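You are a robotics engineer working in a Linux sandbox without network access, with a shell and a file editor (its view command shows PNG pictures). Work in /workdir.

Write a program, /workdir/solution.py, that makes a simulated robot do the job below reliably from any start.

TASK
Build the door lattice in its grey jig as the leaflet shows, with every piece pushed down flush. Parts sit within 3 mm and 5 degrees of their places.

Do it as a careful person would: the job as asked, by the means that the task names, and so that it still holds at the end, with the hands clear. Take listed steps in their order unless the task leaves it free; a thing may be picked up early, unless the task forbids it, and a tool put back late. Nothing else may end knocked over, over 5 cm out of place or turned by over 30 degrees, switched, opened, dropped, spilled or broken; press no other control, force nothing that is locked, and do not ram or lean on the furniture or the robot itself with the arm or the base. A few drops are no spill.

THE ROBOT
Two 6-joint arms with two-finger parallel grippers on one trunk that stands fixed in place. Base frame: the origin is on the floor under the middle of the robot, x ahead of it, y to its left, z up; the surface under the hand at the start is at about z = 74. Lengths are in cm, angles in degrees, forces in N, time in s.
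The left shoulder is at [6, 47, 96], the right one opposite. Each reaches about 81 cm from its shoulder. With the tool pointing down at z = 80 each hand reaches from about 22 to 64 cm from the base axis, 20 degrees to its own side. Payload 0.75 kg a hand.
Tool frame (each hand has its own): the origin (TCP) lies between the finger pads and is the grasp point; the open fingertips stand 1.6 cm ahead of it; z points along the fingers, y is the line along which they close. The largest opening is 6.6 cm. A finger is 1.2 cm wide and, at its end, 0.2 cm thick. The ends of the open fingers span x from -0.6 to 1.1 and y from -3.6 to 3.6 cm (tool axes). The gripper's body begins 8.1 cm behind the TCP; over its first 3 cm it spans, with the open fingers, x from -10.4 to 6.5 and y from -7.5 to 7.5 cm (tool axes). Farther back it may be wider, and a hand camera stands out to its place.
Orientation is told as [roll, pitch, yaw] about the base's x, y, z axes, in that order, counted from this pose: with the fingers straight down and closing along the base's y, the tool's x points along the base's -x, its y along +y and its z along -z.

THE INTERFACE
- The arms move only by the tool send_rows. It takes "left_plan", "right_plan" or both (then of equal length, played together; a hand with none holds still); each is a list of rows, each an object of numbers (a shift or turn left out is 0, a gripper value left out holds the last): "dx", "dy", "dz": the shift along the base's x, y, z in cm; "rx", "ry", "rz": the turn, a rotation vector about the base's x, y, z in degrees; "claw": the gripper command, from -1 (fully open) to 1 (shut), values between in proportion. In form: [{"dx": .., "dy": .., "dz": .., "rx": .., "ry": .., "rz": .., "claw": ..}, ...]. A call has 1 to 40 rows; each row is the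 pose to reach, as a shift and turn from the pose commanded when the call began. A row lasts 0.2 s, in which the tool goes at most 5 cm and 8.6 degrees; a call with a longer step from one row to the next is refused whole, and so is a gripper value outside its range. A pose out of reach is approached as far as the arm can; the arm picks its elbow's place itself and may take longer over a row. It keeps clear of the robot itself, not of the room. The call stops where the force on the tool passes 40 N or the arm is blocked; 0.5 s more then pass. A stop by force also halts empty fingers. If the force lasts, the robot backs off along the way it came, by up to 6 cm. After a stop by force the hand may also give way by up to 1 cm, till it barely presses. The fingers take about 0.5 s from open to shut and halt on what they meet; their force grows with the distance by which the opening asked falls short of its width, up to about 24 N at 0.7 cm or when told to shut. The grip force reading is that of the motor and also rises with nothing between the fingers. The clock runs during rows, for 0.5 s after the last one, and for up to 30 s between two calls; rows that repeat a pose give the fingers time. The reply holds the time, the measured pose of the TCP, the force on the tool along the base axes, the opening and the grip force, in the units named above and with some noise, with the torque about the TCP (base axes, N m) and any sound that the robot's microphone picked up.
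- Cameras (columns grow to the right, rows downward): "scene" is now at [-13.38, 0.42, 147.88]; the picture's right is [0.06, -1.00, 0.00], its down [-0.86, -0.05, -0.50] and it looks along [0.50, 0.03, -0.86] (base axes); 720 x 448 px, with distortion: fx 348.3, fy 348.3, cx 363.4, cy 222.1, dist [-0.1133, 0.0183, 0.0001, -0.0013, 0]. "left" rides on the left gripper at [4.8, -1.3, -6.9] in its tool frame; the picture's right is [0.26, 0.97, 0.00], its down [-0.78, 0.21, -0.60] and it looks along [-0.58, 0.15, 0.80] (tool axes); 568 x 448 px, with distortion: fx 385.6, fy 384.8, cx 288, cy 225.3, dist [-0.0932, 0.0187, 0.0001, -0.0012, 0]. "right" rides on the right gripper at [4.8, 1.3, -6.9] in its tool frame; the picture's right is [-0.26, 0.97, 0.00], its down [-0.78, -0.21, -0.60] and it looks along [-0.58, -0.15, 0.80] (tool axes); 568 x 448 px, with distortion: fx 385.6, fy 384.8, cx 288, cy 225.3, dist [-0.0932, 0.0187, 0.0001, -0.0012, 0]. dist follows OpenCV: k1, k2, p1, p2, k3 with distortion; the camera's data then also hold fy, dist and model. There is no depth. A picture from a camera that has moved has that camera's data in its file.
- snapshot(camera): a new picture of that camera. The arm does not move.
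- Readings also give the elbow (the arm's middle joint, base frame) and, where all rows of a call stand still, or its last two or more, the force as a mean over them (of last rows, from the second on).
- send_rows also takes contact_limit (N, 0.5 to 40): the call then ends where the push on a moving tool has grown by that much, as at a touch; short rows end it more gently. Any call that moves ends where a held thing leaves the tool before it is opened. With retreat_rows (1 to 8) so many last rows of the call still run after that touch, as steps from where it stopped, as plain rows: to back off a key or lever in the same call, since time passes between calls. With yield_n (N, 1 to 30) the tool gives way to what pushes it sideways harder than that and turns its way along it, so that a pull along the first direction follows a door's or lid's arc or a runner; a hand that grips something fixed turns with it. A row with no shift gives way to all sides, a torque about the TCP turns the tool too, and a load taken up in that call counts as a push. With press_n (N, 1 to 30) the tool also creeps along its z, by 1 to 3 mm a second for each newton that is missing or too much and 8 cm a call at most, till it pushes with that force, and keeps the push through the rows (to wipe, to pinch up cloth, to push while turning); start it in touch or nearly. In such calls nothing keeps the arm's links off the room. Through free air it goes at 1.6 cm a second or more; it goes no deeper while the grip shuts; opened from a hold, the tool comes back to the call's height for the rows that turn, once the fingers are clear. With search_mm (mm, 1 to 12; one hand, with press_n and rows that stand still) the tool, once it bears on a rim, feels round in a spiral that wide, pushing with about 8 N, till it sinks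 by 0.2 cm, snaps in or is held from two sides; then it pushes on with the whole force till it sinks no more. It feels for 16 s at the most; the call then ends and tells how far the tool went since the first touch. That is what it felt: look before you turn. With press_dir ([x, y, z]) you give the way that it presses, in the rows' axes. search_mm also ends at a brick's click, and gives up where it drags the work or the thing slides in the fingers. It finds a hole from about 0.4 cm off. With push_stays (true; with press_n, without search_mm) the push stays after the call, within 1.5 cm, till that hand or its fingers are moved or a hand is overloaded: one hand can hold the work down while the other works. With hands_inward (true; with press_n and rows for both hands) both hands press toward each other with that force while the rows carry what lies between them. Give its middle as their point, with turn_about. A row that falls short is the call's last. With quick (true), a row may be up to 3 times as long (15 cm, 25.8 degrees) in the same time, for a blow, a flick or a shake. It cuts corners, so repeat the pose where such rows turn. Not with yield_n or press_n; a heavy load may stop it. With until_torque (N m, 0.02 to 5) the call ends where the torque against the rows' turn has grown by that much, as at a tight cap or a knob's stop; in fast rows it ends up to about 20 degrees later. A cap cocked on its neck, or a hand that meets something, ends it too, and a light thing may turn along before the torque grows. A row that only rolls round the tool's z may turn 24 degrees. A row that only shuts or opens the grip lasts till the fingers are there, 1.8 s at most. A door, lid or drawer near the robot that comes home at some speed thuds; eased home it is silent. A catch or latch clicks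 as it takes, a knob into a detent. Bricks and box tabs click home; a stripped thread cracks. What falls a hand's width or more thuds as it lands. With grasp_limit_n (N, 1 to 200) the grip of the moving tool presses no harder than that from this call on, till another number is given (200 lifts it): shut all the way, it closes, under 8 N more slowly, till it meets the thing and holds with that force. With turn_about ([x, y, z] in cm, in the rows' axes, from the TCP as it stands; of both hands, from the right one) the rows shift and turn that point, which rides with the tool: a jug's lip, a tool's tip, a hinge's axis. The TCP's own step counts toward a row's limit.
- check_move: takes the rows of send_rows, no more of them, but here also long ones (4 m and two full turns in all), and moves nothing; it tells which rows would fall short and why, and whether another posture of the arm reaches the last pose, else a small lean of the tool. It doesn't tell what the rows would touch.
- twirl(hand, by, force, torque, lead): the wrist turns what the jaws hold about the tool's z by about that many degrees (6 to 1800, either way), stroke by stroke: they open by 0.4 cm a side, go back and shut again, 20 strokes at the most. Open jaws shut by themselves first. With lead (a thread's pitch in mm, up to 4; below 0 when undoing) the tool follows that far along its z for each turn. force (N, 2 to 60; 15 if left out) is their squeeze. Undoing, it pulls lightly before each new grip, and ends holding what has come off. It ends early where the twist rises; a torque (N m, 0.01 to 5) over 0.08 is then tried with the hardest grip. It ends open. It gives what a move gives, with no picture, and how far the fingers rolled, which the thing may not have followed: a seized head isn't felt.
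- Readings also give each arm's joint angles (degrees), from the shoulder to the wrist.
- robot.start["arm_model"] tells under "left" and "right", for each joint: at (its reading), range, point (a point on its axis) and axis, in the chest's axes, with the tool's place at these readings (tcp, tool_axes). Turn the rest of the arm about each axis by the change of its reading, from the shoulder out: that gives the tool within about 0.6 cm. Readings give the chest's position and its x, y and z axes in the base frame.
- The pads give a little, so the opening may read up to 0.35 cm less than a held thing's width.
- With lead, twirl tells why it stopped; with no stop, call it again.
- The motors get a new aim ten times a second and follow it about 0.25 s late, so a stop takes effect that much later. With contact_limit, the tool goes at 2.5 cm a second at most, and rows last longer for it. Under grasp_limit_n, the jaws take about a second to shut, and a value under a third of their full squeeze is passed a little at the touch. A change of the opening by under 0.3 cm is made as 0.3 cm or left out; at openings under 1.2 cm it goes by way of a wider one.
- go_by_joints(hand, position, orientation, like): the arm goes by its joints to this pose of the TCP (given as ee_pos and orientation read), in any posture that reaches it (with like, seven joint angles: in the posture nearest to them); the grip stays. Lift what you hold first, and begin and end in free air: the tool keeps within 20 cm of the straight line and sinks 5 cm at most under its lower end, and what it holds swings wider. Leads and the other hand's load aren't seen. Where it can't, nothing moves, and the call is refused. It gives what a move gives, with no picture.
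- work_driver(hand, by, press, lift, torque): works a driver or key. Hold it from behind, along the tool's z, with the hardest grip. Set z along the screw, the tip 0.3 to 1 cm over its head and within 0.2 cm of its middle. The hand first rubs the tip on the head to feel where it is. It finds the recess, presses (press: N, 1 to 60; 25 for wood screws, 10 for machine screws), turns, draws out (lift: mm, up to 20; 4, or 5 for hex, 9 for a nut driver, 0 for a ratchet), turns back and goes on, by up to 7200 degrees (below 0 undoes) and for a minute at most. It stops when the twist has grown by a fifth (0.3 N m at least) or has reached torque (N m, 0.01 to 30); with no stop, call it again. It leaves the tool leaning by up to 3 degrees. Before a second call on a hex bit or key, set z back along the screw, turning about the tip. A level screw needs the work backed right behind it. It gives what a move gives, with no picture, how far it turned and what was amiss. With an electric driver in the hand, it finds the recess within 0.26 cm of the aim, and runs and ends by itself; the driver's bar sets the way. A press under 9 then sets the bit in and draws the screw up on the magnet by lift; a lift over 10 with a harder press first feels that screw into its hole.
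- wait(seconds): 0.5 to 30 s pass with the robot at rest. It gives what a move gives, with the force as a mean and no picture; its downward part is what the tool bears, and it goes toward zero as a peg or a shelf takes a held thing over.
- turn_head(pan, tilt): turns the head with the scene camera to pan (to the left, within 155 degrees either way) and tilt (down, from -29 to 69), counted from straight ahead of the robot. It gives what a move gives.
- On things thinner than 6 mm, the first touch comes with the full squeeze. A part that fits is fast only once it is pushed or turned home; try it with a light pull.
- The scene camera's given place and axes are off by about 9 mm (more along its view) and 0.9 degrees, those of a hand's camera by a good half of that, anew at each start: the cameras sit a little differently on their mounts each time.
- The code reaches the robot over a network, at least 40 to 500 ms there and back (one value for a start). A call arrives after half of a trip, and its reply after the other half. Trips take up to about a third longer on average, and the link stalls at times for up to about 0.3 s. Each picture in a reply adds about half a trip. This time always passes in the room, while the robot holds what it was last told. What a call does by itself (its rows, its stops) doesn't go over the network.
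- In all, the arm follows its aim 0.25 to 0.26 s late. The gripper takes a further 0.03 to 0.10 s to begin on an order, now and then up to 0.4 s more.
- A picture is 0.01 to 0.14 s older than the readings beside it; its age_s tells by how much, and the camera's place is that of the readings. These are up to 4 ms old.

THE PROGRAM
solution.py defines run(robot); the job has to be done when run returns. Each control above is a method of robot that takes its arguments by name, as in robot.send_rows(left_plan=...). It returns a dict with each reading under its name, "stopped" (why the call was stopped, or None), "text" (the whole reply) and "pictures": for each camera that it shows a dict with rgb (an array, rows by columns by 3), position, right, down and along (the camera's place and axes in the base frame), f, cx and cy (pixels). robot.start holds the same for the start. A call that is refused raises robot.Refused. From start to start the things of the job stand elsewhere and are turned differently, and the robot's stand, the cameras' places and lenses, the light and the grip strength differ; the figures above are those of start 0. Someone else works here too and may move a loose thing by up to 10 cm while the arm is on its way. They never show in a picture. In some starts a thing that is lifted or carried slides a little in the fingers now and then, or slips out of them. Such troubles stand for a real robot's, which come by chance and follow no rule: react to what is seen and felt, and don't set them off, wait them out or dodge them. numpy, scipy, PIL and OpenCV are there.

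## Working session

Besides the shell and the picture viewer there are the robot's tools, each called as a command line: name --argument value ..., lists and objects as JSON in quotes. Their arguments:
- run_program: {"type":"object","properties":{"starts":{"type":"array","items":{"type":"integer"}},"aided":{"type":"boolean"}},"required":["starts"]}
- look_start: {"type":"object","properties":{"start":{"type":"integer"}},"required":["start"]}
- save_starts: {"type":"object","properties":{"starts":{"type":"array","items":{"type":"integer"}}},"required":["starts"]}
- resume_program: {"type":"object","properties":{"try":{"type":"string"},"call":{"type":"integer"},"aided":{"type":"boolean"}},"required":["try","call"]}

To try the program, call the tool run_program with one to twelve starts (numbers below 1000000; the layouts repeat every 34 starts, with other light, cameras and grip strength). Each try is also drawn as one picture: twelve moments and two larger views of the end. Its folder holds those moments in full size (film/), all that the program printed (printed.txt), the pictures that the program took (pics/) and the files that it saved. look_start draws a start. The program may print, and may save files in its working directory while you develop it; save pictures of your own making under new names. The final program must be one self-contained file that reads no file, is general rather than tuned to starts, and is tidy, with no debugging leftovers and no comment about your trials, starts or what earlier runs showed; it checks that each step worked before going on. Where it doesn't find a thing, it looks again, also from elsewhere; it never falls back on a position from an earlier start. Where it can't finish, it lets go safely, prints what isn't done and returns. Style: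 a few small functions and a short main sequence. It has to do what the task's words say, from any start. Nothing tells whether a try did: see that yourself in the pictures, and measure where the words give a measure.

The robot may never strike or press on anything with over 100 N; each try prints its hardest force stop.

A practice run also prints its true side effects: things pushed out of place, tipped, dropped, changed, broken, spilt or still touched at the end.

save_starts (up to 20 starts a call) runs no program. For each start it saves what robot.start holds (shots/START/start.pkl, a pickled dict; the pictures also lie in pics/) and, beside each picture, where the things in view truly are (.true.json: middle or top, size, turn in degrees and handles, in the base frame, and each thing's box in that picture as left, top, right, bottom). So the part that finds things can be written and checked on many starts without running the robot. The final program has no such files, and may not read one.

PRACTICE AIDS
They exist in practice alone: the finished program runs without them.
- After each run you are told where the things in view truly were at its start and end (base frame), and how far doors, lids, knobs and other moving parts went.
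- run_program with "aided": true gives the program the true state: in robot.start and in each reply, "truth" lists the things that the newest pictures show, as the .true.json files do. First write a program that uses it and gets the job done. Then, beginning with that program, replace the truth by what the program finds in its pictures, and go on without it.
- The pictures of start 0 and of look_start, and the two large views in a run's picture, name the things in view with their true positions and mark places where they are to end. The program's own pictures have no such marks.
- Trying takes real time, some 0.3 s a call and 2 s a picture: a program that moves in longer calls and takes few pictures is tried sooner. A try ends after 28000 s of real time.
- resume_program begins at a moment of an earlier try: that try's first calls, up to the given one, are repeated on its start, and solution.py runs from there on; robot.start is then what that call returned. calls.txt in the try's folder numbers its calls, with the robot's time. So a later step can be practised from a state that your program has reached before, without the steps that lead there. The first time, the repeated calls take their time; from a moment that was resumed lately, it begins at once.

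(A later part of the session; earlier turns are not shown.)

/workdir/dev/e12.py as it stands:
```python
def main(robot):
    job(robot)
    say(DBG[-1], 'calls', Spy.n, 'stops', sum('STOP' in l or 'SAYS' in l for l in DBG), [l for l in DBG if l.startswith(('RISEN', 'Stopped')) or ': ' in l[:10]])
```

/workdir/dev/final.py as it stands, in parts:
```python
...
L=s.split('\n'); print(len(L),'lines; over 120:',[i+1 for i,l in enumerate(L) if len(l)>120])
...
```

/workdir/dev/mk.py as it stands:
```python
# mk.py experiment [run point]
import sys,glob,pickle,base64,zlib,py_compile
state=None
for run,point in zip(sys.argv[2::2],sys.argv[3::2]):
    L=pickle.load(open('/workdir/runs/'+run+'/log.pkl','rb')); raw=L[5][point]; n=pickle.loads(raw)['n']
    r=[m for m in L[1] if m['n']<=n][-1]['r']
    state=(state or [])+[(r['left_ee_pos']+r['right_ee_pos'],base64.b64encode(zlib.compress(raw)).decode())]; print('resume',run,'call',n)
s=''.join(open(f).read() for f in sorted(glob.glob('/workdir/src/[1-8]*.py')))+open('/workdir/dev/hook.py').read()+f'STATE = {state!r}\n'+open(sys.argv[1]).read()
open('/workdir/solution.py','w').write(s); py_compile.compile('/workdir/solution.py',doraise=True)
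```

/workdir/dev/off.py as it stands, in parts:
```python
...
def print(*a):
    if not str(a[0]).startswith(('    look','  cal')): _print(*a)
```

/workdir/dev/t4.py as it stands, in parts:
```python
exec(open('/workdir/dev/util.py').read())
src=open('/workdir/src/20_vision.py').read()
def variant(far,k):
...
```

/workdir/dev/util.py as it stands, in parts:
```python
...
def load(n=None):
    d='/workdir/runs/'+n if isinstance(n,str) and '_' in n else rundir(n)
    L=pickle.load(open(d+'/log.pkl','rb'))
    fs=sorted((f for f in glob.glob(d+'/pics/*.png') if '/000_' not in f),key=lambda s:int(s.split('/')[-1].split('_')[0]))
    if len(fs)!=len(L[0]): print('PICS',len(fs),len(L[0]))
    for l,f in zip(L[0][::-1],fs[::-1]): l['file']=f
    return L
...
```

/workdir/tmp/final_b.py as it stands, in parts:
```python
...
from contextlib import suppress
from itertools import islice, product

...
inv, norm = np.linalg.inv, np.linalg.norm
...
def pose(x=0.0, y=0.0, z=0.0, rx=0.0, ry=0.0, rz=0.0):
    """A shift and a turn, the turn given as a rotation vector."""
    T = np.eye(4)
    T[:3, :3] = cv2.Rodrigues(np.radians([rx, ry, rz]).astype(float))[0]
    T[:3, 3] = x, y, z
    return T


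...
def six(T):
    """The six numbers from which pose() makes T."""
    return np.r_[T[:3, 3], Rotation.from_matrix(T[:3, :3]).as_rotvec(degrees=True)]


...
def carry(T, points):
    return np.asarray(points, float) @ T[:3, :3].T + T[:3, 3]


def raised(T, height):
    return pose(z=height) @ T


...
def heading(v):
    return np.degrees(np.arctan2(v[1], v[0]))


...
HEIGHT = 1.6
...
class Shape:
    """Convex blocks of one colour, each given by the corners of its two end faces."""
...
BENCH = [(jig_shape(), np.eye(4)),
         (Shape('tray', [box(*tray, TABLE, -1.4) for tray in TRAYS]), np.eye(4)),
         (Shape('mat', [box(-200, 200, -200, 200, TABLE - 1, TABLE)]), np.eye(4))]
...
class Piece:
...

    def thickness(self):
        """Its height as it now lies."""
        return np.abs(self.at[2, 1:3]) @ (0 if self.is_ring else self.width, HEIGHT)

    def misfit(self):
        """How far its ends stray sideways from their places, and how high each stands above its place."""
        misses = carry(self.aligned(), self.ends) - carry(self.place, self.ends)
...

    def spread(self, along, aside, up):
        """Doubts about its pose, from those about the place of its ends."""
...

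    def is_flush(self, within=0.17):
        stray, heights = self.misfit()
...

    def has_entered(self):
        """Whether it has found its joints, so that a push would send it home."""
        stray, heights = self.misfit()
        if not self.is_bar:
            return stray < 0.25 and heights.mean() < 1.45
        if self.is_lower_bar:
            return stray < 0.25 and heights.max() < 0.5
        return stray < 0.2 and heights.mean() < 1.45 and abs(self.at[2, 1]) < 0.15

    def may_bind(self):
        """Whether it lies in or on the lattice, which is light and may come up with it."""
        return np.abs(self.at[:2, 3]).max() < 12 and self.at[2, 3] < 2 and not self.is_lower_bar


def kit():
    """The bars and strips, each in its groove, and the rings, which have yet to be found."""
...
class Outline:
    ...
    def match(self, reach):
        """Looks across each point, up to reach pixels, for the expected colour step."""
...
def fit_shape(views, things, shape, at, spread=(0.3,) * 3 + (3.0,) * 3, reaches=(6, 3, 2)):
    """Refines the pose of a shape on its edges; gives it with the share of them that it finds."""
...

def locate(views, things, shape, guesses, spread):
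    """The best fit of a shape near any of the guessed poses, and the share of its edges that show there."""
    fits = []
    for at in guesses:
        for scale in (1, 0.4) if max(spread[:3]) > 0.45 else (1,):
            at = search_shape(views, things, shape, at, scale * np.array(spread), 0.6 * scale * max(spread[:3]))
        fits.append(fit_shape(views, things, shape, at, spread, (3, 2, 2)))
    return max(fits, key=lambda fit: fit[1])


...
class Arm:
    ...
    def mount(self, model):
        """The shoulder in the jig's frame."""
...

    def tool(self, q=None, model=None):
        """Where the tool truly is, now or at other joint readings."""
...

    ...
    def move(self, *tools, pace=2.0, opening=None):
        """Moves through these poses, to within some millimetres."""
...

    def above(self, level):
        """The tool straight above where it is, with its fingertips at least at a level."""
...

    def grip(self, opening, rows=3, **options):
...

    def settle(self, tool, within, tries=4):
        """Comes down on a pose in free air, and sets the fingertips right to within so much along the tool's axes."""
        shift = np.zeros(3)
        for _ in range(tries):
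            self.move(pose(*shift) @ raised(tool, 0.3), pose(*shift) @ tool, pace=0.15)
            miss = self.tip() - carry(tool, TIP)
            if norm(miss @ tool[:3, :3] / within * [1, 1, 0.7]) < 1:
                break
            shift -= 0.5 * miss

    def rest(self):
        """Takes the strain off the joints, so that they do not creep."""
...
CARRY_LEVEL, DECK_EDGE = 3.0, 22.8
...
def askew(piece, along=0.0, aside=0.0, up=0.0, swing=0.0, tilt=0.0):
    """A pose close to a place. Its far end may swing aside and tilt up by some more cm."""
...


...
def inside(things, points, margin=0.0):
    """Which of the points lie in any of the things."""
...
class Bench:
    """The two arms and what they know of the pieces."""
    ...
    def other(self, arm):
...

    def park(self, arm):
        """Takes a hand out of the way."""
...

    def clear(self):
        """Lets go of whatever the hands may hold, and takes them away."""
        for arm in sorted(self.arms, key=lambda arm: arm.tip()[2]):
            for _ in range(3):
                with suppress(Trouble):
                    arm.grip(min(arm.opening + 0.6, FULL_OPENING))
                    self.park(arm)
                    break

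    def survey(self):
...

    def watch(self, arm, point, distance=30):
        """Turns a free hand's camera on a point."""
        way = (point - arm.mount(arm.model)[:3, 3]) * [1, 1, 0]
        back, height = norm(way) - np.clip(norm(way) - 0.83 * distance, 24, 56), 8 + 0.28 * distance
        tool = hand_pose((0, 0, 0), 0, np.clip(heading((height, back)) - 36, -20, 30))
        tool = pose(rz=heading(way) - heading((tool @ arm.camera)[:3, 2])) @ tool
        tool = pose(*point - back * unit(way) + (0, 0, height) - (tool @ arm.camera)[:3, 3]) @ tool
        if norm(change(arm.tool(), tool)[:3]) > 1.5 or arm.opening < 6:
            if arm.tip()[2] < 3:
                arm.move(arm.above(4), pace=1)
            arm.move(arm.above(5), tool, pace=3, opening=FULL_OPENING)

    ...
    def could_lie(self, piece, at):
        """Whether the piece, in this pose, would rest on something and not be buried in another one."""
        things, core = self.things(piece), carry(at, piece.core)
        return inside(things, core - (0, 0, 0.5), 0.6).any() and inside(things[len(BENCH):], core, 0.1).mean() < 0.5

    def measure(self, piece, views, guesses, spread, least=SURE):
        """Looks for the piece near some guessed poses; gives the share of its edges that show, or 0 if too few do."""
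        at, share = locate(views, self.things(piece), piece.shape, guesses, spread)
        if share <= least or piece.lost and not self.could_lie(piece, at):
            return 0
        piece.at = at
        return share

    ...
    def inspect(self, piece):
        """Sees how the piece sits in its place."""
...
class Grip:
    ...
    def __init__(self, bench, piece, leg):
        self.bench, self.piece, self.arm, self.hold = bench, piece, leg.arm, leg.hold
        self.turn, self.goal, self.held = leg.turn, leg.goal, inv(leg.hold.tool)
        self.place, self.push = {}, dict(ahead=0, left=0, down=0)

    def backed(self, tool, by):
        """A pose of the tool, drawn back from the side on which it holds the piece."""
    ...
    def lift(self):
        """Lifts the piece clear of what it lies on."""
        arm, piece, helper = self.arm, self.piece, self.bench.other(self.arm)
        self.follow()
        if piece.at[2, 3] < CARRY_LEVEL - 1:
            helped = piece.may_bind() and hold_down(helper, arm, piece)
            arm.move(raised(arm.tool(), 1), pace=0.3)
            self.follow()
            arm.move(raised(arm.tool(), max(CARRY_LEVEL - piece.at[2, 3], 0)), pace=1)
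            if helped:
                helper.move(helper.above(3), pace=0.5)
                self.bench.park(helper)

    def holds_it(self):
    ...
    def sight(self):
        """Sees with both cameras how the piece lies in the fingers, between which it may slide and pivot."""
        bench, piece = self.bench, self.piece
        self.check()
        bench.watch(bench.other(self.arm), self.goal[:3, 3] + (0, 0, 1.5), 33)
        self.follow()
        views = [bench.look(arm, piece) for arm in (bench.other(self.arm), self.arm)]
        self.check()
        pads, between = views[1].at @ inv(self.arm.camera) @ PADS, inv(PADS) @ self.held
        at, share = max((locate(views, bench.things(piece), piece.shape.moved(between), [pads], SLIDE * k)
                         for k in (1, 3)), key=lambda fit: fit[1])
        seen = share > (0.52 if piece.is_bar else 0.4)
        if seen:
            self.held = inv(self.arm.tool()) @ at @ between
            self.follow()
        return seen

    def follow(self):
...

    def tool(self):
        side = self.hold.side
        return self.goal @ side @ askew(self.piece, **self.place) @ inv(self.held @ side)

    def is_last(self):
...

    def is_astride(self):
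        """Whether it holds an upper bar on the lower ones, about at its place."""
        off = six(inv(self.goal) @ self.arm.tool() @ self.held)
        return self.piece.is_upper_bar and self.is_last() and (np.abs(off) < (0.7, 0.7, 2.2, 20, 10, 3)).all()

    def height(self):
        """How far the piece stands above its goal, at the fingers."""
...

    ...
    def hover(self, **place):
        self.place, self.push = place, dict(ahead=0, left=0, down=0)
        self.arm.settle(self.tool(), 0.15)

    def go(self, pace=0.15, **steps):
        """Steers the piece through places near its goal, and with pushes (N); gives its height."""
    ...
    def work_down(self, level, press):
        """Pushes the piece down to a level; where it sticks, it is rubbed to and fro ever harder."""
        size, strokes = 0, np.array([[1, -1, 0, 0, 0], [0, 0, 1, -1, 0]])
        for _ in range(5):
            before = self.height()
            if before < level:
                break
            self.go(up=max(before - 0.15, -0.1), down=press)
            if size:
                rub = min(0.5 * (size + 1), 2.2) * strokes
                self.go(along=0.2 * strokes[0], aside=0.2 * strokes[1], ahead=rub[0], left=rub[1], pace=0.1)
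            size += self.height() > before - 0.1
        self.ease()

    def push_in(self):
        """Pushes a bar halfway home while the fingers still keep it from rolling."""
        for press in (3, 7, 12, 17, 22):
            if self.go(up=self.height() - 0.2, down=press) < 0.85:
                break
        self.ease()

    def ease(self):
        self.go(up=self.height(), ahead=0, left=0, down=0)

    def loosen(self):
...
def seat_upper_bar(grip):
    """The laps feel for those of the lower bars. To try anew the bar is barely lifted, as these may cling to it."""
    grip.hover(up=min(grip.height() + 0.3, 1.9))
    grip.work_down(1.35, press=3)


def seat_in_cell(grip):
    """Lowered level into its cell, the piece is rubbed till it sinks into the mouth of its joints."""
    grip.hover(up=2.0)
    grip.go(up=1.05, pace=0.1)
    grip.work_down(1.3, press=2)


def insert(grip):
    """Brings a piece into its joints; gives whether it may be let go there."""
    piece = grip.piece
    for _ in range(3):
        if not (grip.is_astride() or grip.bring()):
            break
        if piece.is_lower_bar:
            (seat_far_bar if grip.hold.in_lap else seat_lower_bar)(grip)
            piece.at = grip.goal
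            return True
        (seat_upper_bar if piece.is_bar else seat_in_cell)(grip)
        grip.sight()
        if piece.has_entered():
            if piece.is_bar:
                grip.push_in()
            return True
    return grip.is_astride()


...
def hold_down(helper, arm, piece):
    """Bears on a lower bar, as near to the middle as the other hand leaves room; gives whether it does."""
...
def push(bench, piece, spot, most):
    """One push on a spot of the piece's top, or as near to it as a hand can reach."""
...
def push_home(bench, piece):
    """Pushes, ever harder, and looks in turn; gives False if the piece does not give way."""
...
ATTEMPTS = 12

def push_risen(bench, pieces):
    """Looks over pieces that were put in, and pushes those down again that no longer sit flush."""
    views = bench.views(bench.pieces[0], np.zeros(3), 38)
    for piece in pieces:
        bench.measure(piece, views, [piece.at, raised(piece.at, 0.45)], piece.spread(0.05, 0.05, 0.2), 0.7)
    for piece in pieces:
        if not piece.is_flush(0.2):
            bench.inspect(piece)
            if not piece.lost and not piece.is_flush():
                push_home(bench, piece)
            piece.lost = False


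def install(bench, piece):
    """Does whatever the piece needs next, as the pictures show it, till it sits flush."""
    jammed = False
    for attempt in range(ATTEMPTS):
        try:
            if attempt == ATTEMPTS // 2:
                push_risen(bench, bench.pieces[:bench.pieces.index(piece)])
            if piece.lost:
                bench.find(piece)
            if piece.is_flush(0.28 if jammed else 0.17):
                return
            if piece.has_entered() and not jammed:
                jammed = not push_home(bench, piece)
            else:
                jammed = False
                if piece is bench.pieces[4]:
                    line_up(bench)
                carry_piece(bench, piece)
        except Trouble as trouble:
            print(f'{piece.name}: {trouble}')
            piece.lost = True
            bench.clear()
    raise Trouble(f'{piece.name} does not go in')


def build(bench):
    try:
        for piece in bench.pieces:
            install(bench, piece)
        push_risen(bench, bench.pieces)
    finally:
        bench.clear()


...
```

```bash
cd /workdir && cp -r src src_051 && python3 - <<'E'
def sub(p,*pairs):
    s=open(p).read()
    for a,b in zip(pairs[::2],pairs[1::2]):
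        assert s.count(a)==1,(p,s.count(a),a); s=s.replace(a,b)
    open(p,'w').write(s)
sub('src/10_geom.py',
"""            return stray < 0.25 and heights.mean() < 1.45
""","""            return stray < 0.17 and heights.mean() < 1.45
""",
'''        """Whether it lies in or on the lattice, which is light and may come up with it."""
        return np.abs(self.at[:2, 3]).max() < 12 and self.at[2, 3] < 2 and not self.is_lower_bar
''','''        """Whether it reaches down into the lattice, which is light and may come up with it."""
        lowest = carry(self.at, self.ends)[:, 2].min() - self.thickness() / 2
        return np.abs(self.at[:2, 3]).max() < 12 and lowest < 0.4 and not self.is_lower_bar
''',
'''    def thickness(self):
        """Its height as it now lies."""
        return np.abs(self.at[2, 1:3]) @ (0 if self.is_ring else self.width, HEIGHT)
''','''    def thickness(self, at=None):
        """Its height as it now lies, or in another pose."""
        return np.abs((self.at if at is None else at)[2, 1:3]) @ (0 if self.is_ring else self.width, HEIGHT)
''')
sub('src/20_vision.py',
'''def locate(views, things, shape, guesses, spread):
    """The best fit of a shape near any of the guessed poses, and the share of its edges that show there."""
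''','''def locate(views, things, shape, guesses, spread, possible=lambda at: True):
    """The best possible fit of a shape near any of the guessed poses, and the share of its edges that show there."""
''',
'''        fits.append(fit_shape(views, things, shape, at, spread, (3, 2, 2)))
''','''        at, share = fit_shape(views, things, shape, at, spread, (3, 2, 2))
        fits.append((at, share * possible(at)))
''')
sub('src/30_arm.py',
'''        """Comes down on a pose in free air, and sets the fingertips right to within so much along the tool's axes."""
''','''        """Comes down on a pose in free air, and sets the fingertips right to within so much along the tool's axes.

        Gives the shift by which the arm has to aim off for that."""
''',
'''            shift -= 0.5 * miss
''','''            shift -= 0.5 * miss
        return shift
''')
sub('src/60_bench.py',
'''    def watch(self, arm, point, distance=30):
        """Turns a free hand's camera on a point."""
        way = (point - arm.mount(arm.model)[:3, 3]) * [1, 1, 0]
''','''    def watch(self, arm, point, distance=30, across=None):
        """Turns a free hand's camera on a point; if a direction is given, so that it does not look along it."""
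        way = (point - arm.mount(arm.model)[:3, 3]) * [1, 1, 0]
        if across is not None:
            angle = (heading(way) - heading(across) + 90) % 180 - 90
            way = carry(pose(rz=np.copysign(max(35 - abs(angle), 0), angle)), way)
''',
'''        """Whether the piece, in this pose, would rest on something and not be buried in another one."""
        things, core = self.things(piece), carry(at, piece.core)
        return inside(things, core - (0, 0, 0.5), 0.6).any() and inside(things[len(BENCH):], core, 0.1).mean() < 0.5
''','''        """Whether the piece, in this pose, would rest on something and not be buried in the jig or another piece."""
        things, core = self.things(piece), carry(at, piece.core)
        buried = (inside(things[:1], core - (0, 0, piece.thickness(at) / 2 - 0.3), -0.1).any() or
                  inside(things[len(BENCH):], core, 0.1).mean() > 0.5)
        return inside(things, core - (0, 0, 0.5), 0.6).any() and not buried
''',
'''        at, share = locate(views, self.things(piece), piece.shape, guesses, spread)
''','''        at, share = locate(views, self.things(piece), piece.shape, guesses, spread, partial(self.could_lie, piece))
''',
'''        if share <= least or piece.lost and not self.could_lie(piece, at):
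''','''        if share <= least:
''')
sub('src/10_geom.py','from itertools import','from functools import partial\nfrom itertools import')
sub('src/70_moves.py',
'''        self.place, self.push = {}, dict(ahead=0, left=0, down=0)

''','''        self.place, self.push, self.aim_off = {}, dict(ahead=0, left=0, down=0), np.zeros(3)

''',
'''        if piece.at[2, 3] < CARRY_LEVEL - 1:
            helped = piece.may_bind() and hold_down(helper, arm, piece)
            arm.move(raised(arm.tool(), 1), pace=0.3)
            self.follow()
            arm.move(raised(arm.tool(), max(CARRY_LEVEL - piece.at[2, 3], 0)), pace=1)
            if helped:
                helper.move(helper.above(3), pace=0.5)
                self.bench.park(helper)
''','''        if piece.may_bind() and hold_down(helper, arm, piece):
            arm.move(raised(arm.tool(), max(2.2 - piece.at[2, 3], 1)), pace=0.3)
            helper.move(helper.tool() @ pose(z=-6), pace=0.7)
            self.bench.park(helper)
        elif piece.at[2, 3] < CARRY_LEVEL - 1:
            arm.move(raised(arm.tool(), 1), pace=0.3)
        self.follow()
''',
'''        bench.watch(bench.other(self.arm), self.goal[:3, 3] + (0, 0, 1.5), 33)
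''','''        across = self.goal[:3, 0] if piece.kind == 'strip' and not self.hold.in_lap else None
        bench.watch(bench.other(self.arm), self.goal[:3, 3] + (0, 0, 1.5), 33, across)
''',
'''        return self.goal @ side @ askew(self.piece, **self.place) @ inv(self.held @ side)
''','''        return pose(*self.aim_off) @ self.goal @ side @ askew(self.piece, **self.place) @ inv(self.held @ side)
''',
'''    def is_astride(self):
        """Whether it holds an upper bar on the lower ones, about at its place."""
        off = six(inv(self.goal) @ self.arm.tool() @ self.held)
        return self.piece.is_upper_bar and self.is_last() and (np.abs(off) < (0.7, 0.7, 2.2, 20, 10, 3)).all()
''','''    def miss(self):
        """The pose of the piece, as six numbers, seen from its goal."""
        return six(inv(self.goal) @ self.arm.tool() @ self.held)

    def is_astride(self):
        """Whether it holds the piece on the lattice, so near to its place that it need not be lifted."""
        limits = (0.7, 0.7, 2.2, 20, 10, 3) if self.piece.is_bar else (0.5, 0.5, 2.2, 12, 12, 6)
        return not self.piece.is_lower_bar and self.is_last() and (np.abs(self.miss()) < limits).all()
''',
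'''        self.place, self.push = place, dict(ahead=0, left=0, down=0)
        self.arm.settle(self.tool(), 0.15)
''','''        self.place, self.push, self.aim_off = place, dict(ahead=0, left=0, down=0), np.zeros(3)
        self.aim_off = self.arm.settle(self.tool(), 0.15) * (1, 1, 0)
''',
'''    def push_in(self):
''','''    def centre(self):
        """Slides a bar sideways, with as much push as it takes, till it stands over the laps below."""
        for _ in range(7):
            if abs(self.miss()[1]) < 0.12:
                break
            self.go(up=self.height() - 0.15, down=3, left=self.push['left'] - 1.3 * np.sign(self.miss()[1]))
        self.ease()

    def push_in(self):
''',
'''            size += self.height() > before - 0.1
        self.ease()
''','''            size += self.height() > before - 0.1
''',
'''        self.go(up=self.height(), ahead=0, left=0, down=0)
''','''        self.go(up=self.height() - 0.1, ahead=0, left=0, down=0)
''',
'''    grip.work_down(1.35, press=3)
''','''    grip.work_down(1.35, press=3)
    grip.centre()
''',
'''    grip.hover(up=2.0)
    grip.go(up=1.05, pace=0.1)
    grip.work_down(1.3, press=2)
''','''    grip.hover(up=np.clip(grip.height() + 0.6, 1.3, 2.0))
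    grip.go(up=1.05, pace=0.1)
    grip.work_down(1.3, press=2)
    grip.ease()
''',
'''    return grip.is_astride()
''','''    return piece.is_bar and grip.is_astride()
''')
sub('src/80_main.py',
'''def push_risen(bench, pieces):
    """Looks over pieces that were put in, and pushes those down again that no longer sit flush."""
    views = bench.views(bench.pieces[0], np.zeros(3), 38)
    for piece in pieces:
        bench.measure(piece, views, [piece.at, raised(piece.at, 0.45)], piece.spread(0.05, 0.05, 0.2), 0.7)
    for piece in pieces:
        if not piece.is_flush(0.2):
            print('RISEN', piece.name, piece.misfit())  # DEBUG
            bench.inspect(piece)
            if not piece.lost and not piece.is_flush():
                push_home(bench, piece)
            piece.lost = False
''','''def look_over(bench, pieces):
    """Pushes those of the pieces down again that have risen, and puts back any that have gone; gives if any had."""
    views = bench.views(bench.pieces[0], np.zeros(3), 38)
    doubtful = [piece for piece in pieces if not (
        bench.measure(piece, views, [piece.at, raised(piece.at, 0.45)], piece.spread(0.05, 0.05, 0.2), 0.55) and
        piece.is_flush(0.2))]
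    for piece in doubtful:
        print('RISEN', piece.name, piece.misfit())  # DEBUG
        bench.inspect(piece)
        if not piece.lost and not piece.is_flush():
            push_home(bench, piece)
        if piece.lost:
            install(bench, piece)
    return bool(doubtful)
''',
'''            if attempt == ATTEMPTS // 2:
                push_risen(bench, bench.pieces[:bench.pieces.index(piece)])
''','''            if attempt in (4, 8):
                look_over(bench, bench.pieces[:bench.pieces.index(piece)])
''',
'''        push_risen(bench, bench.pieces)
''','''        for _ in range(3):
            with suppress(Trouble):
                if not look_over(bench, bench.pieces):
                    break
            bench.clear()
''')
E
python3 dev/final.py tmp/final_b.py; cat dev/util.py | head -40
cat > dev/t13.py <<'E'
# which logged fits would could_lie turn down, and the shares in the last overview
import glob,re,sys
exec(open('/workdir/dev/util.py').read())
P={p.name:p for p in kit()}; n=0
for r in sorted(glob.glob('/workdir/runs/041*')+glob.glob('/workdir/runs/051*')+glob.glob('/workdir/runs/037*')):
    run=r.split('/')[-1]; S=pickle.load(open(r+'/log.pkl','rb'))[4]; L=open(r+'/dbg.txt').read().split('\n')
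    for i,l in enumerate(L):
        m=re.match(r'    measure (\w+ \d) ([\d.]+) .*\[([^\]]*)\]$',l)
        if m and float(m[2])>0.55:
            k=int(L[i+1].split()[1]); th=[]
            for d,at in S[k]['things'][:-1]: s=Shape.__new__(Shape); vars(s).update(d); th.append((s,at))
            b=Bench.__new__(Bench); b.things=lambda p: th; n+=1
            if not b.could_lie(P[m[1]],S[k]['things'][-1][1]): print(run,k,m[1],m[2],m[3])
    j=[i for i,l in enumerate(L) if l.startswith('POINT ring 4 done')]
    if j: print('   END',run,sorted((l.split()[3],l.split()[1]+l.split()[2]) for l in [l for l in L[j[0]:] if l.startswith('    measure')][:20])[:3])
print(n)
E
python3 dev/t13.py 2>&1 | tail -70
```

```text
1663 lines; over 120: []
long functions [('cast', 24), ('carry_piece', 28), ('install', 23), ('__init__', 25)]
import glob,pickle,sys,time
for f in sorted(glob.glob('/workdir/src/[1-8]*.py')): exec(compile(open(f).read(),f,'exec'))
sys.path.insert(0,'/workdir/dev')
from mont import mont, plot
np.set_printoptions(precision=2,suppress=True,linewidth=220)
def rundir(n=None):
    return sorted(glob.glob('/workdir/runs/*_*'),key=lambda s:int(s.split('/')[-1].split('_')[0]))[-1] if n in (None,'-') else glob.glob(f'/workdir/runs/{int(n):03d}_*')[0]
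def overlay(view,things,wanted=None,scale=2,flip=True,reach=2,text='',dots=True):
    o=Outline(view,things,wanted,4).match(reach); im=cv2.resize(view.rgb[:,:,::-1],None,fx=scale,fy=scale,interpolation=cv2.INTER_CUBIC)
    for p,h,w in zip(o.uv if dots else [],o.hits(),o.weight):
        cv2.circle(im,tuple(np.round(((p+.5)*scale-.5)*8).astype(int)),8,(255,0,0) if w==0 else (0,200,0) if h else (0,0,255),-1,cv2.LINE_AA,3)
    im=np.ascontiguousarray(im[::-1,::-1]) if flip else im
    cv2.putText(im,text,(5,25),0,0.7,(0,255,255),2); return im
def unflat(L):
    out=[]
    for d,at in L:
        s=Shape.__new__(Shape); vars(s).update(d); out.append((s,at))
    return out
def load(n=None):
    d='/workdir/runs/'+n if isinstance(n,str) and '_' in n else rundir(n)
    L=pickle.load(open(d+'/log.pkl','rb'))
    fs=sorted((f for f in glob.glob(d+'/pics/*.png') if '/000_' not in f),key=lambda s:int(s.split('/')[-1].split('_')[0]))
    if len(fs)!=len(L[0]): print('PICS',len(fs),len(L[0]))
    for l,f in zip(L[0][::-1],fs[::-1]): l['file']=f
    return L
def picture(l):
    return l['pic'] if 'rgb' in l['pic'] else dict(l['pic'],rgb=cv2.imread(l['file'])[:,:,::-1].copy())
def seen_views(LOG,S):
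    vs=[]
    for w in S['views']:
        v=View(picture(LOG[w['i']])); v.at=w['at']; v.shades=unflat(w['shades']); vs.append(v)
    return vs,unflat(S['things'])
def keep(*a): pass
   END 037_start11 []
   END 037_start12 [('0.8', 'strip5'), ('0.9', 'bar6'), ('0.97', 'ring2')]
   END 037_start13 []
037_start14 15 bar 3 0.82  -1.97   0.3   -0.22   0.99   0.75 -86.03
037_start14 16 bar 3 0.83   -2.01    0.22   -0.23 -130.91  122.43    1.19
037_start14 146 strip 7 0.58   0.21 -13.17  -0.62  -4.13   8.06   7.03
037_start15 113 strip 6 0.57    5.8    -8.19   -0.84  -14.77   -7.52 -137.34
   END 037_start15 []
   END 037_start8 []
037_start9 21 bar 5 0.87  0.06 10.2   1.07  1.04 -0.08 -0.12
   END 037_start9 [('0.93', 'strip6'), ('0.94', 'strip7'), ('0.97', 'strip8')]
   END 041_start36 [('0.96', 'strip6'), ('0.97', 'strip7'), ('0.98', 'bar4')]
041_start38 18 bar 5 0.88  0.01 10.2   1.12 -0.77 -0.36 -0.06
   END 041_start38 [('0.93', 'ring3'), ('0.96', 'ring1'), ('0.97', 'strip7')]
   END 041_start40 [('0.9', 'ring1'), ('0.93', 'strip6'), ('0.95', 'ring3')]
041_start41 18 bar 5 0.89  0.06 10.2   1.09  0.15  0.28 -0.18
   END 041_start41 [('0.4', 'strip5'), ('0.96', 'strip6'), ('0.97', 'strip7')]
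   END 041_start50 [('0.94', 'strip6'), ('0.96', 'strip5'), ('0.97', 'bar4')]
   END 041_start51 [('0.97', 'strip1'), ('0.97', 'strip7'), ('0.98', 'ring3')]
   END 041_start52 [('0.96', 'strip7'), ('0.97', 'strip3'), ('0.97', 'strip4')]
   END 041_start53 [('0.9', 'strip5'), ('0.98', 'bar4'), ('0.98', 'ring3')]
   END 051_start104 [('0.93', 'strip6'), ('0.97', 'ring3'), ('0.97', 'strip3')]
   END 051_start108 [('0.91', 'bar1'), ('0.92', 'bar7'), ('0.94', 'strip6')]
051_start112 112 strip 8 0.73 -3.26 -6.56  0.06 14.54 18.2   0.3 
051_start112 114 strip 8 0.69 -3.32 -6.43 -0.02 15.54 19.92  1.42
   END 051_start112 [('0.12', 'strip4'), ('0.83', 'bar4'), ('0.89', 'strip8')]
   END 051_start118 [('0.9', 'strip5'), ('0.94', 'strip6'), ('0.97', 'bar4')]
   END 051_start75 [('0.98', 'bar4'), ('0.98', 'bar5'), ('0.98', 'ring3')]
051_start77 12 bar 2 0.8   4.48   2.13  -0.35 125.17 119.54  11.16
051_start77 13 bar 2 0.73  4.32  1.38 -0.28 -3.83 -6.75 88.52
051_start77 15 bar 2 0.73   4.21   1.59  -0.29 125.96 123.33   9.36
051_start77 17 bar 2 0.64   3.98   0.34  -0.07   5.39  -3.66 -92.14
   END 051_start77 [('0.93', 'strip5'), ('0.94', 'strip6'), ('0.96', 'bar6')]
2315
```

```bash
cd /workdir && python3 - <<'E'
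def sub(p,*pairs):
    s=open(p).read()
    for a,b in zip(pairs[::2],pairs[1::2]):
        assert s.count(a)==1,(p,s.count(a),a); s=s.replace(a,b)
    open(p,'w').write(s)
sub('src/60_bench.py',"core - (0, 0, 0.5), 0.6).any() and not buried","core - (0, 0, 0.4), 0.75).any() and not buried")
s=open('src/80_main.py').read(); a=s.index('def look_over'); b=s.index('def install')
s=s[:a]+'''def mend(bench, piece):
    """Pushes a piece down again if it has risen, and puts it back if it has gone; gives whether it had to."""
    print('RISEN', piece.name, piece.misfit())  # DEBUG
    bench.inspect(piece)
    amiss = piece.lost or not piece.is_flush()
    if amiss and not piece.lost:
        push_home(bench, piece)
    if piece.lost:
        install(bench, piece)
    return amiss


def look_over(bench, pieces):
    """Looks over pieces that were put in, and sees to those that no longer show flush; gives whether all were."""
    views = bench.views(bench.pieces[0], np.zeros(3), 38)
    doubtful = [piece for piece in pieces if not (
        bench.measure(piece, views, [piece.at, raised(piece.at, 0.45)], piece.spread(0.05, 0.05, 0.2), 0.55) and
        piece.is_flush(0.2))]
    return sum(mend(bench, piece) for piece in doubtful) == 0


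'''+s[b:]
s=s.replace("if not look_over(bench, bench.pieces):","if look_over(bench, bench.pieces):")
open('src/80_main.py','w').write(s)
E
python3 dev/t13.py 2>&1 | grep -v END; python3 dev/final.py tmp/final_b.py; python3 dev/mk.py dev/e12.py; timeout 500 python3 dev/mock.py 2>&1 | tail -8 | cut -c1-300; python3 dev/mk.py dev/e12.py; sed -n '/^def build/,$p' src/80_main.py
```

```text
037_start14 15 bar 3 0.82  -1.97   0.3   -0.22   0.99   0.75 -86.03
037_start14 16 bar 3 0.83   -2.01    0.22   -0.23 -130.91  122.43    1.19
037_start14 146 strip 7 0.58   0.21 -13.17  -0.62  -4.13   8.06   7.03
037_start15 113 strip 6 0.57    5.8    -8.19   -0.84  -14.77   -7.52 -137.34
051_start112 112 strip 8 0.73 -3.26 -6.56  0.06 14.54 18.2   0.3 
051_start112 114 strip 8 0.69 -3.32 -6.43 -0.02 15.54 19.92  1.42
051_start77 12 bar 2 0.8   4.48   2.13  -0.35 125.17 119.54  11.16
051_start77 13 bar 2 0.73  4.32  1.38 -0.28 -3.83 -6.75 88.52
051_start77 15 bar 2 0.73   4.21   1.59  -0.29 125.96 123.33   9.36
051_start77 17 bar 2 0.64   3.98   0.34  -0.07   5.39  -3.66 -92.14
2315
1668 lines; over 120: []
long functions [('cast', 24), ('carry_piece', 28), ('install', 23), ('__init__', 25)]
    measure ring 1 1.0 [-0.   -0.    1.6  -0.01  0.03 -0.07] [ 6.6  -0.    1.5  -0.03  0.02 44.93]
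Traceback (most recent call last):
  File "/workdir/dev/mock.py", line 97, in <module>
    build(b); b.clear()
    ~~~~~^^^
  File "solution.py", line 1674, in build
  File "solution.py", line 1668, in install
Trouble: ring 1 does not go in
def build(bench):
    try:
        for piece in bench.pieces:
            install(bench, piece)
            checkpoint(piece.name + ' done', bench)  # DEBUG
        for _ in range(3):
            with suppress(Trouble):
                if look_over(bench, bench.pieces):
                    break
            bench.clear()
    finally:
        bench.clear()


def run(robot):
    bench = Bench(robot)
    try:
        bench.survey()
        build(bench)
    except Trouble as trouble:
        print(f'Stopped: {trouble}.')
    left = [piece.name for piece in bench.pieces if piece.lost or not piece.is_flush(0.28)]
    print(f'Not flush in the jig: {", ".join(left)}.' if left else 'All pieces sit flush in the jig.')
```

```bash
cd /workdir && ls runs | tail -3 && python3 dev/final.py tmp/final_b.py && python3 dev/mk.py dev/e12.py && grep -c 'def centre' solution.py
```

```text
051_start75
051_start77
051_start83
1668 lines; over 120: []
long functions [('cast', 24), ('carry_piece', 28), ('install', 23), ('__init__', 25)]
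1
```

run_program --starts '[73,83,112,103,106,109,113,115,120,121]'

```text
start 73: the program ran to its end; ended at 3741 s after 2097 calls; force stops 2, the hardest at 40 N; side effects: none; picture: runs/052_start73/film.png
truly, at the start (base frame, cm): 
truly, at the end (base frame, cm): frame bar middle [66.5, -3.0, 76.0], turned -90.0 degrees; lattice strip middle [59.6, -3.0, 76.0], turned -90.0 degrees; lattice strip middle [53.0, -3.0, 76.0], turned -90.0 degrees; frame bar middle [46.1, -3.0, 76.0], turned -90.0 degrees; frame bar middle [56.3, 7.2, 76.0], turned 0.0 degrees; lattice strip middle [56.3, 0.3, 76.0], turned 0.0 degrees; lattice strip middle [56.3, -6.3, 76.0], turned -180.0 degrees; frame bar middle [56.3, -13.2, 76.1], turned -180.0 degrees; diagonal brace middle [62.9, 3.6, 76.0], turned 45.0 degrees; diagonal brace middle [62.9, 3.6, 76.1], turned 135.0 degrees; diagonal brace middle [62.9, -9.6, 76.0], turned -45.0 degrees; diagonal brace middle [62.9, -9.6, 76.0], turned 45.0 degrees; diagonal brace middle [49.7, 3.6, 76.0], turned 135.0 degrees; diagonal brace middle [49.7, 3.6, 76.1], turned 46.0 degrees; diagonal brace middle [49.7, -9.6, 76.0], turned 45.0 degrees; diagonal brace middle [49.8, -9.6, 76.0], turned -45.0 degrees
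All pieces sit flush in the jig. calls 2097 stops 4 ['bar 1: the right arm was stopped', 'bar 2: the right arm was stopped', 'bar 8: bar 8 is not in the fingers', 'RISEN bar 6 (np.float64(0.01700254461371399), array([0.24, 0.02]))', 'RISEN bar 7 (np.float64(0.05703441631363751), array([-0.02,  0.24]))', 'strip 3: the left arm was stopped', 'ring 3: ring 3 is not in the fingers', 'ring 3: the right arm was stopped', 'ring 3: ring 3 is not in the fingers', 'ring 3: ring 3 is not in the fingers']

start 83: the program ran to its end; ended at 2793 s after 1474 calls; force stops 1, the hardest at 40 N; side effects: none; picture: runs/052_start83/film.png
truly, at the start (base frame, cm): 
truly, at the end (base frame, cm): frame bar middle [66.5, -3.0, 76.0], turned -90.0 degrees; lattice strip middle [59.6, -3.0, 76.0], turned -90.0 degrees; lattice strip middle [53.0, -3.0, 76.0], turned -90.0 degrees; frame bar middle [46.1, -3.0, 76.0], turned -90.0 degrees; frame bar middle [56.3, 7.2, 76.1], turned 0.0 degrees; lattice strip middle [56.3, 0.3, 76.0], turned 0.0 degrees; lattice strip middle [56.3, -6.3, 76.0], turned -180.0 degrees; frame bar middle [56.3, -13.2, 76.0], turned -180.0 degrees; diagonal brace middle [62.8, 3.6, 76.0], turned 45.0 degrees; diagonal brace middle [62.8, 3.6, 76.0], turned 134.0 degrees; diagonal brace middle [62.8, -9.6, 76.0], turned -45.0 degrees; diagonal brace middle [62.9, -9.6, 76.0], turned 45.0 degrees; diagonal brace middle [49.7, 3.6, 76.0], turned 135.0 degrees; diagonal brace middle [49.7, 3.6, 76.0], turned 45.0 degrees; diagonal brace middle [49.7, -9.6, 76.0], turned 45.0 degrees; diagonal brace middle [49.7, -9.6, 76.0], turned 135.0 degrees
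All pieces sit flush in the jig. calls 1474 stops 6 ['strip 7: the left arm was stopped', 'ring 3: the right arm was stopped', 'ring 3: ring 3 is not in the fingers']

start 112: the program ran to its end; ended at 2410 s after 1375 calls; force stops 0; side effects: none; picture: runs/052_start112/film.png
truly, at the start (base frame, cm): 
truly, at the end (base frame, cm): frame bar middle [66.5, -3.0, 76.0], turned -90.0 degrees; lattice strip middle [59.6, -3.0, 76.0], turned -90.0 degrees; lattice strip middle [53.0, -3.0, 76.0], turned -90.0 degrees; frame bar middle [46.1, -3.0, 76.0], turned -90.0 degrees; frame bar middle [56.3, 7.2, 76.1], turned 0.0 degrees; lattice strip middle [56.3, 0.3, 76.0], turned 0.0 degrees; lattice strip middle [56.3, -6.3, 76.0], turned 180.0 degrees; frame bar middle [56.3, -13.2, 76.0], turned 180.0 degrees; diagonal brace middle [62.9, 3.6, 76.0], turned 45.0 degrees; diagonal brace middle [62.9, 3.6, 76.0], turned 135.0 degrees; diagonal brace middle [62.9, -9.6, 76.0], turned -45.0 degrees; diagonal brace middle [62.9, -9.6, 76.0], turned 45.0 degrees; diagonal brace middle [49.7, 3.6, 76.0], turned 135.0 degrees; diagonal brace middle [49.7, 3.6, 76.1], turned 45.0 degrees; diagonal brace middle [49.7, -9.6, 76.0], turned 45.0 degrees; diagonal brace middle [49.7, -9.6, 76.0], turned -45.0 degrees
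All pieces sit flush in the jig. calls 1375 stops 0 []

start 103: the program ran to its end; ended at 2543 s after 1443 calls; force stops 1, the hardest at 42 N; side effects: none; picture: runs/052_start103/film.png
truly, at the start (base frame, cm): 
truly, at the end (base frame, cm): frame bar middle [66.5, -3.0, 76.1], turned -90.0 degrees; lattice strip middle [59.6, -3.0, 76.0], turned -90.0 degrees; lattice strip middle [53.0, -3.0, 76.0], turned -90.0 degrees; frame bar middle [46.1, -3.0, 76.0], turned -90.0 degrees; frame bar middle [56.3, 7.2, 76.1], turned 0.0 degrees; lattice strip middle [56.3, 0.3, 76.1], turned 0.0 degrees; lattice strip middle [56.3, -6.3, 76.1], turned -180.0 degrees; frame bar middle [56.3, -13.2, 76.1], turned 180.0 degrees; diagonal brace middle [62.9, 3.6, 76.0], turned 45.0 degrees; diagonal brace middle [62.8, 3.6, 76.0], turned 135.0 degrees; diagonal brace middle [62.8, -9.7, 76.0], turned -45.0 degrees; diagonal brace middle [62.9, -9.6, 76.0], turned 46.0 degrees; diagonal brace middle [49.7, 3.6, 76.0], turned 135.0 degrees; diagonal brace middle [49.7, 3.6, 76.0], turned 46.0 degrees; diagonal brace middle [49.7, -9.6, 76.0], turned 45.0 degrees; diagonal brace middle [49.7, -9.6, 76.0], turned -45.0 degrees
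All pieces sit flush in the jig. calls 1443 stops 1 ['strip 6: the right arm was stopped']

start 106: the program ran to its end; ended at 3453 s after 1605 calls; force stops 0; side effects: none; picture: runs/052_start106/film.png
truly, at the start (base frame, cm): 
truly, at the end (base frame, cm): frame bar middle [66.5, -3.0, 76.0], turned -90.0 degrees; lattice strip middle [59.6, -3.0, 76.0], turned -90.0 degrees; lattice strip middle [53.0, -3.0, 76.0], turned -90.0 degrees; frame bar middle [46.1, -3.0, 76.0], turned -90.0 degrees; frame bar middle [56.3, 7.2, 76.0], turned 0.0 degrees; lattice strip middle [56.3, 0.3, 76.0], turned 0.0 degrees; lattice strip middle [56.3, -6.3, 76.0], turned -180.0 degrees; frame bar middle [56.3, -13.2, 76.0], turned 180.0 degrees; diagonal brace middle [62.9, 3.6, 76.0], turned 45.0 degrees; diagonal brace middle [62.9, 3.6, 76.0], turned 135.0 degrees; diagonal brace middle [62.9, -9.6, 76.0], turned -46.0 degrees; diagonal brace middle [62.9, -9.6, 76.0], turned 45.0 degrees; diagonal brace middle [49.7, 3.6, 76.0], turned 134.0 degrees; diagonal brace middle [49.7, 3.6, 76.1], turned 45.0 degrees; diagonal brace middle [49.7, -9.6, 76.0], turned 45.0 degrees; diagonal brace middle [49.7, -9.6, 76.0], turned -45.0 degrees
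Not flush in the jig: ring 3, ring 4. calls 1605 stops 0 ['ring 3: ring 3 is not in the fingers', 'ring 3: no hand reaches ring 3', 'ring 3: no hand reaches ring 3', 'ring 3: no hand reaches ring 3', 'ring 3: no hand reaches ring 3', 'ring 3: no hand reaches ring 3', 'ring 3: no hand reaches ring 3', 'ring 3: no hand reaches ring 3', 'ring 3: no hand reaches ring 3', 'ring 3: no hand reaches ring 3', 'ring 3: no hand reaches ring 3', 'ring 3: no hand reaches ring 3', 'Stopped: ring 3 does not go in.']

start 109: the program ran to its end; ended at 4135 s after 1951 calls; force stops 0; side effects: none; picture: runs/052_start109/film.png
truly, at the start (base frame, cm): 
truly, at the end (base frame, cm): frame bar middle [66.5, -3.0, 76.0], turned -90.0 degrees; lattice strip middle [59.6, -3.0, 76.0], turned -90.0 degrees; lattice strip middle [53.0, -3.0, 76.0], turned -90.0 degrees; frame bar middle [46.1, -3.0, 76.0], turned -90.0 degrees; frame bar middle [56.3, 7.2, 76.0], turned 0.0 degrees; lattice strip middle [56.3, 0.3, 76.0], turned 0.0 degrees; lattice strip middle [56.3, -6.3, 76.0], turned 180.0 degrees; frame bar middle [56.3, -13.2, 76.0], turned -180.0 degrees; diagonal brace middle [62.9, 3.6, 76.0], turned 46.0 degrees; diagonal brace middle [62.9, 3.7, 76.0], turned 135.0 degrees; diagonal brace middle [62.9, -9.5, 76.0], turned -45.0 degrees; diagonal brace middle [62.9, -9.6, 76.0], turned 45.0 degrees; diagonal brace middle [49.7, 3.6, 76.0], turned 135.0 degrees; diagonal brace middle [49.7, 3.6, 76.1], turned 45.0 degrees; diagonal brace middle [49.7, -9.6, 76.0], turned 45.0 degrees; diagonal brace middle [49.7, -9.6, 76.0], turned -44.0 degrees
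All pieces sit flush in the jig. calls 1951 stops 2 ['bar 5: bar 5 is not in the fingers', 'bar 5: the left arm was stopped', 'RISEN bar 1 (np.float64(0.0), array([0., 0.]))', 'RISEN bar 2 (np.float64(0.045171408500060226), array([ 0.81, -0.09]))', 'RISEN bar 3 (np.float64(0.0), array([0., 0.]))', 'RISEN bar 4 (np.float64(0.27332006044116886), array([1.1 , 0.27]))', 'RISEN strip 5 (np.float64(0.049875546542995135), array([0.26, 0.14]))']

start 113: the program ran to its end; ended at 2384 s after 1377 calls; force stops 0; side effects: none; picture: runs/052_start113/film.png
truly, at the start (base frame, cm): 
truly, at the end (base frame, cm): frame bar middle [66.5, -3.0, 76.0], turned -90.0 degrees; lattice strip middle [59.6, -3.0, 76.0], turned -90.0 degrees; lattice strip middle [53.0, -3.0, 76.0], turned -90.0 degrees; frame bar middle [46.1, -3.0, 76.0], turned -90.0 degrees; frame bar middle [56.3, 7.2, 76.0], turned 0.0 degrees; lattice strip middle [56.3, 0.3, 76.0], turned 0.0 degrees; lattice strip middle [56.3, -6.3, 76.0], turned -180.0 degrees; frame bar middle [56.3, -13.2, 76.0], turned 180.0 degrees; diagonal brace middle [62.9, 3.6, 76.0], turned 45.0 degrees; diagonal brace middle [62.9, 3.6, 76.0], turned 135.0 degrees; diagonal brace middle [62.9, -9.6, 76.0], turned -45.0 degrees; diagonal brace middle [62.9, -9.6, 76.1], turned 45.0 degrees; diagonal brace middle [49.7, 3.6, 76.0], turned 135.0 degrees; diagonal brace middle [49.8, 3.6, 76.0], turned 45.0 degrees; diagonal brace middle [49.7, -9.6, 76.0], turned 45.0 degrees; diagonal brace middle [49.7, -9.6, 76.0], turned -45.0 degrees
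All pieces sit flush in the jig. calls 1377 stops 0 []

start 115: the program ran to its end; ended at 2589 s after 1372 calls; force stops 0; side effects: none; picture: runs/052_start115/film.png
truly, at the start (base frame, cm): 
truly, at the end (base frame, cm): frame bar middle [66.5, -3.0, 76.0], turned -90.0 degrees; lattice strip middle [59.6, -3.0, 76.0], turned -90.0 degrees; lattice strip middle [53.0, -3.0, 76.0], turned -90.0 degrees; frame bar middle [46.1, -3.0, 76.0], turned -90.0 degrees; frame bar middle [56.3, 7.2, 76.0], turned 0.0 degrees; lattice strip middle [56.3, 0.3, 76.0], turned 0.0 degrees; lattice strip middle [56.3, -6.3, 76.0], turned -180.0 degrees; frame bar middle [56.3, -13.2, 76.0], turned -180.0 degrees; diagonal brace middle [62.9, 3.6, 76.0], turned 45.0 degrees; diagonal brace middle [62.9, 3.6, 76.0], turned 135.0 degrees; diagonal brace middle [62.9, -9.6, 76.0], turned -45.0 degrees; diagonal brace middle [62.9, -9.6, 76.0], turned 45.0 degrees; diagonal brace middle [49.7, 3.6, 76.0], turned 136.0 degrees; diagonal brace middle [49.7, 3.6, 76.1], turned 45.0 degrees; diagonal brace middle [49.7, -9.6, 76.0], turned 45.0 degrees; diagonal brace middle [49.7, -9.6, 76.0], turned -45.0 degrees
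All pieces sit flush in the jig. calls 1372 stops 0 ['bar 8: bar 8 is not in the fingers']

start 120: the program ran to its end; ended at 2722 s after 1387 calls; force stops 0; side effects: none; picture: runs/052_start120/film.png
truly, at the start (base frame, cm): 
truly, at the end (base frame, cm): frame bar middle [66.5, -3.0, 76.0], turned -90.0 degrees; lattice strip middle [59.6, -3.0, 76.0], turned -90.0 degrees; lattice strip middle [53.0, -3.0, 76.0], turned -90.0 degrees; frame bar middle [46.1, -3.0, 76.0], turned -90.0 degrees; frame bar middle [56.3, 7.2, 76.0], turned 0.0 degrees; lattice strip middle [56.3, 0.3, 76.1], turned 0.0 degrees; lattice strip middle [56.3, -6.3, 76.1], turned 180.0 degrees; frame bar middle [56.3, -13.2, 76.0], turned -180.0 degrees; diagonal brace middle [62.9, 3.6, 76.0], turned 45.0 degrees; diagonal brace middle [62.9, 3.6, 76.0], turned 135.0 degrees; diagonal brace middle [62.9, -9.6, 76.0], turned -45.0 degrees; diagonal brace middle [62.9, -9.6, 76.0], turned 46.0 degrees; diagonal brace middle [49.7, 3.6, 76.0], turned 135.0 degrees; diagonal brace middle [49.7, 3.6, 76.0], turned 45.0 degrees; diagonal brace middle [49.7, -9.6, 76.0], turned 45.0 degrees; diagonal brace middle [49.7, -9.6, 76.0], turned -45.0 degrees
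All pieces sit flush in the jig. calls 1387 stops 0 []

start 121: the program ran to its end; ended at 2682 s after 1446 calls; force stops 0; side effects: none; picture: runs/052_start121/film.png
truly, at the start (base frame, cm): 
truly, at the end (base frame, cm): frame bar middle [66.5, -3.0, 76.0], turned -90.0 degrees; lattice strip middle [59.6, -3.0, 76.0], turned -90.0 degrees; lattice strip middle [53.0, -3.0, 76.0], turned -90.0 degrees; frame bar middle [46.1, -3.0, 76.0], turned -90.0 degrees; frame bar middle [56.3, 7.2, 76.0], turned 0.0 degrees; lattice strip middle [56.3, 0.3, 76.0], turned 0.0 degrees; lattice strip middle [56.3, -6.3, 76.0], turned 180.0 degrees; frame bar middle [56.3, -13.2, 76.0], turned 180.0 degrees; diagonal brace middle [62.9, 3.6, 76.0], turned 45.0 degrees; diagonal brace middle [62.9, 3.6, 76.0], turned 135.0 degrees; diagonal brace middle [62.9, -9.6, 76.0], turned -45.0 degrees; diagonal brace middle [62.9, -9.6, 76.0], turned 45.0 degrees; diagonal brace middle [49.7, 3.6, 76.0], turned 135.0 degrees; diagonal brace middle [49.7, 3.6, 76.0], turned 45.0 degrees; diagonal brace middle [49.7, -9.6, 76.0], turned 45.0 degrees; diagonal brace middle [49.7, -9.6, 76.0], turned -45.0 degrees
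All pieces sit flush in the jig. calls 1446 stops 0 []
```

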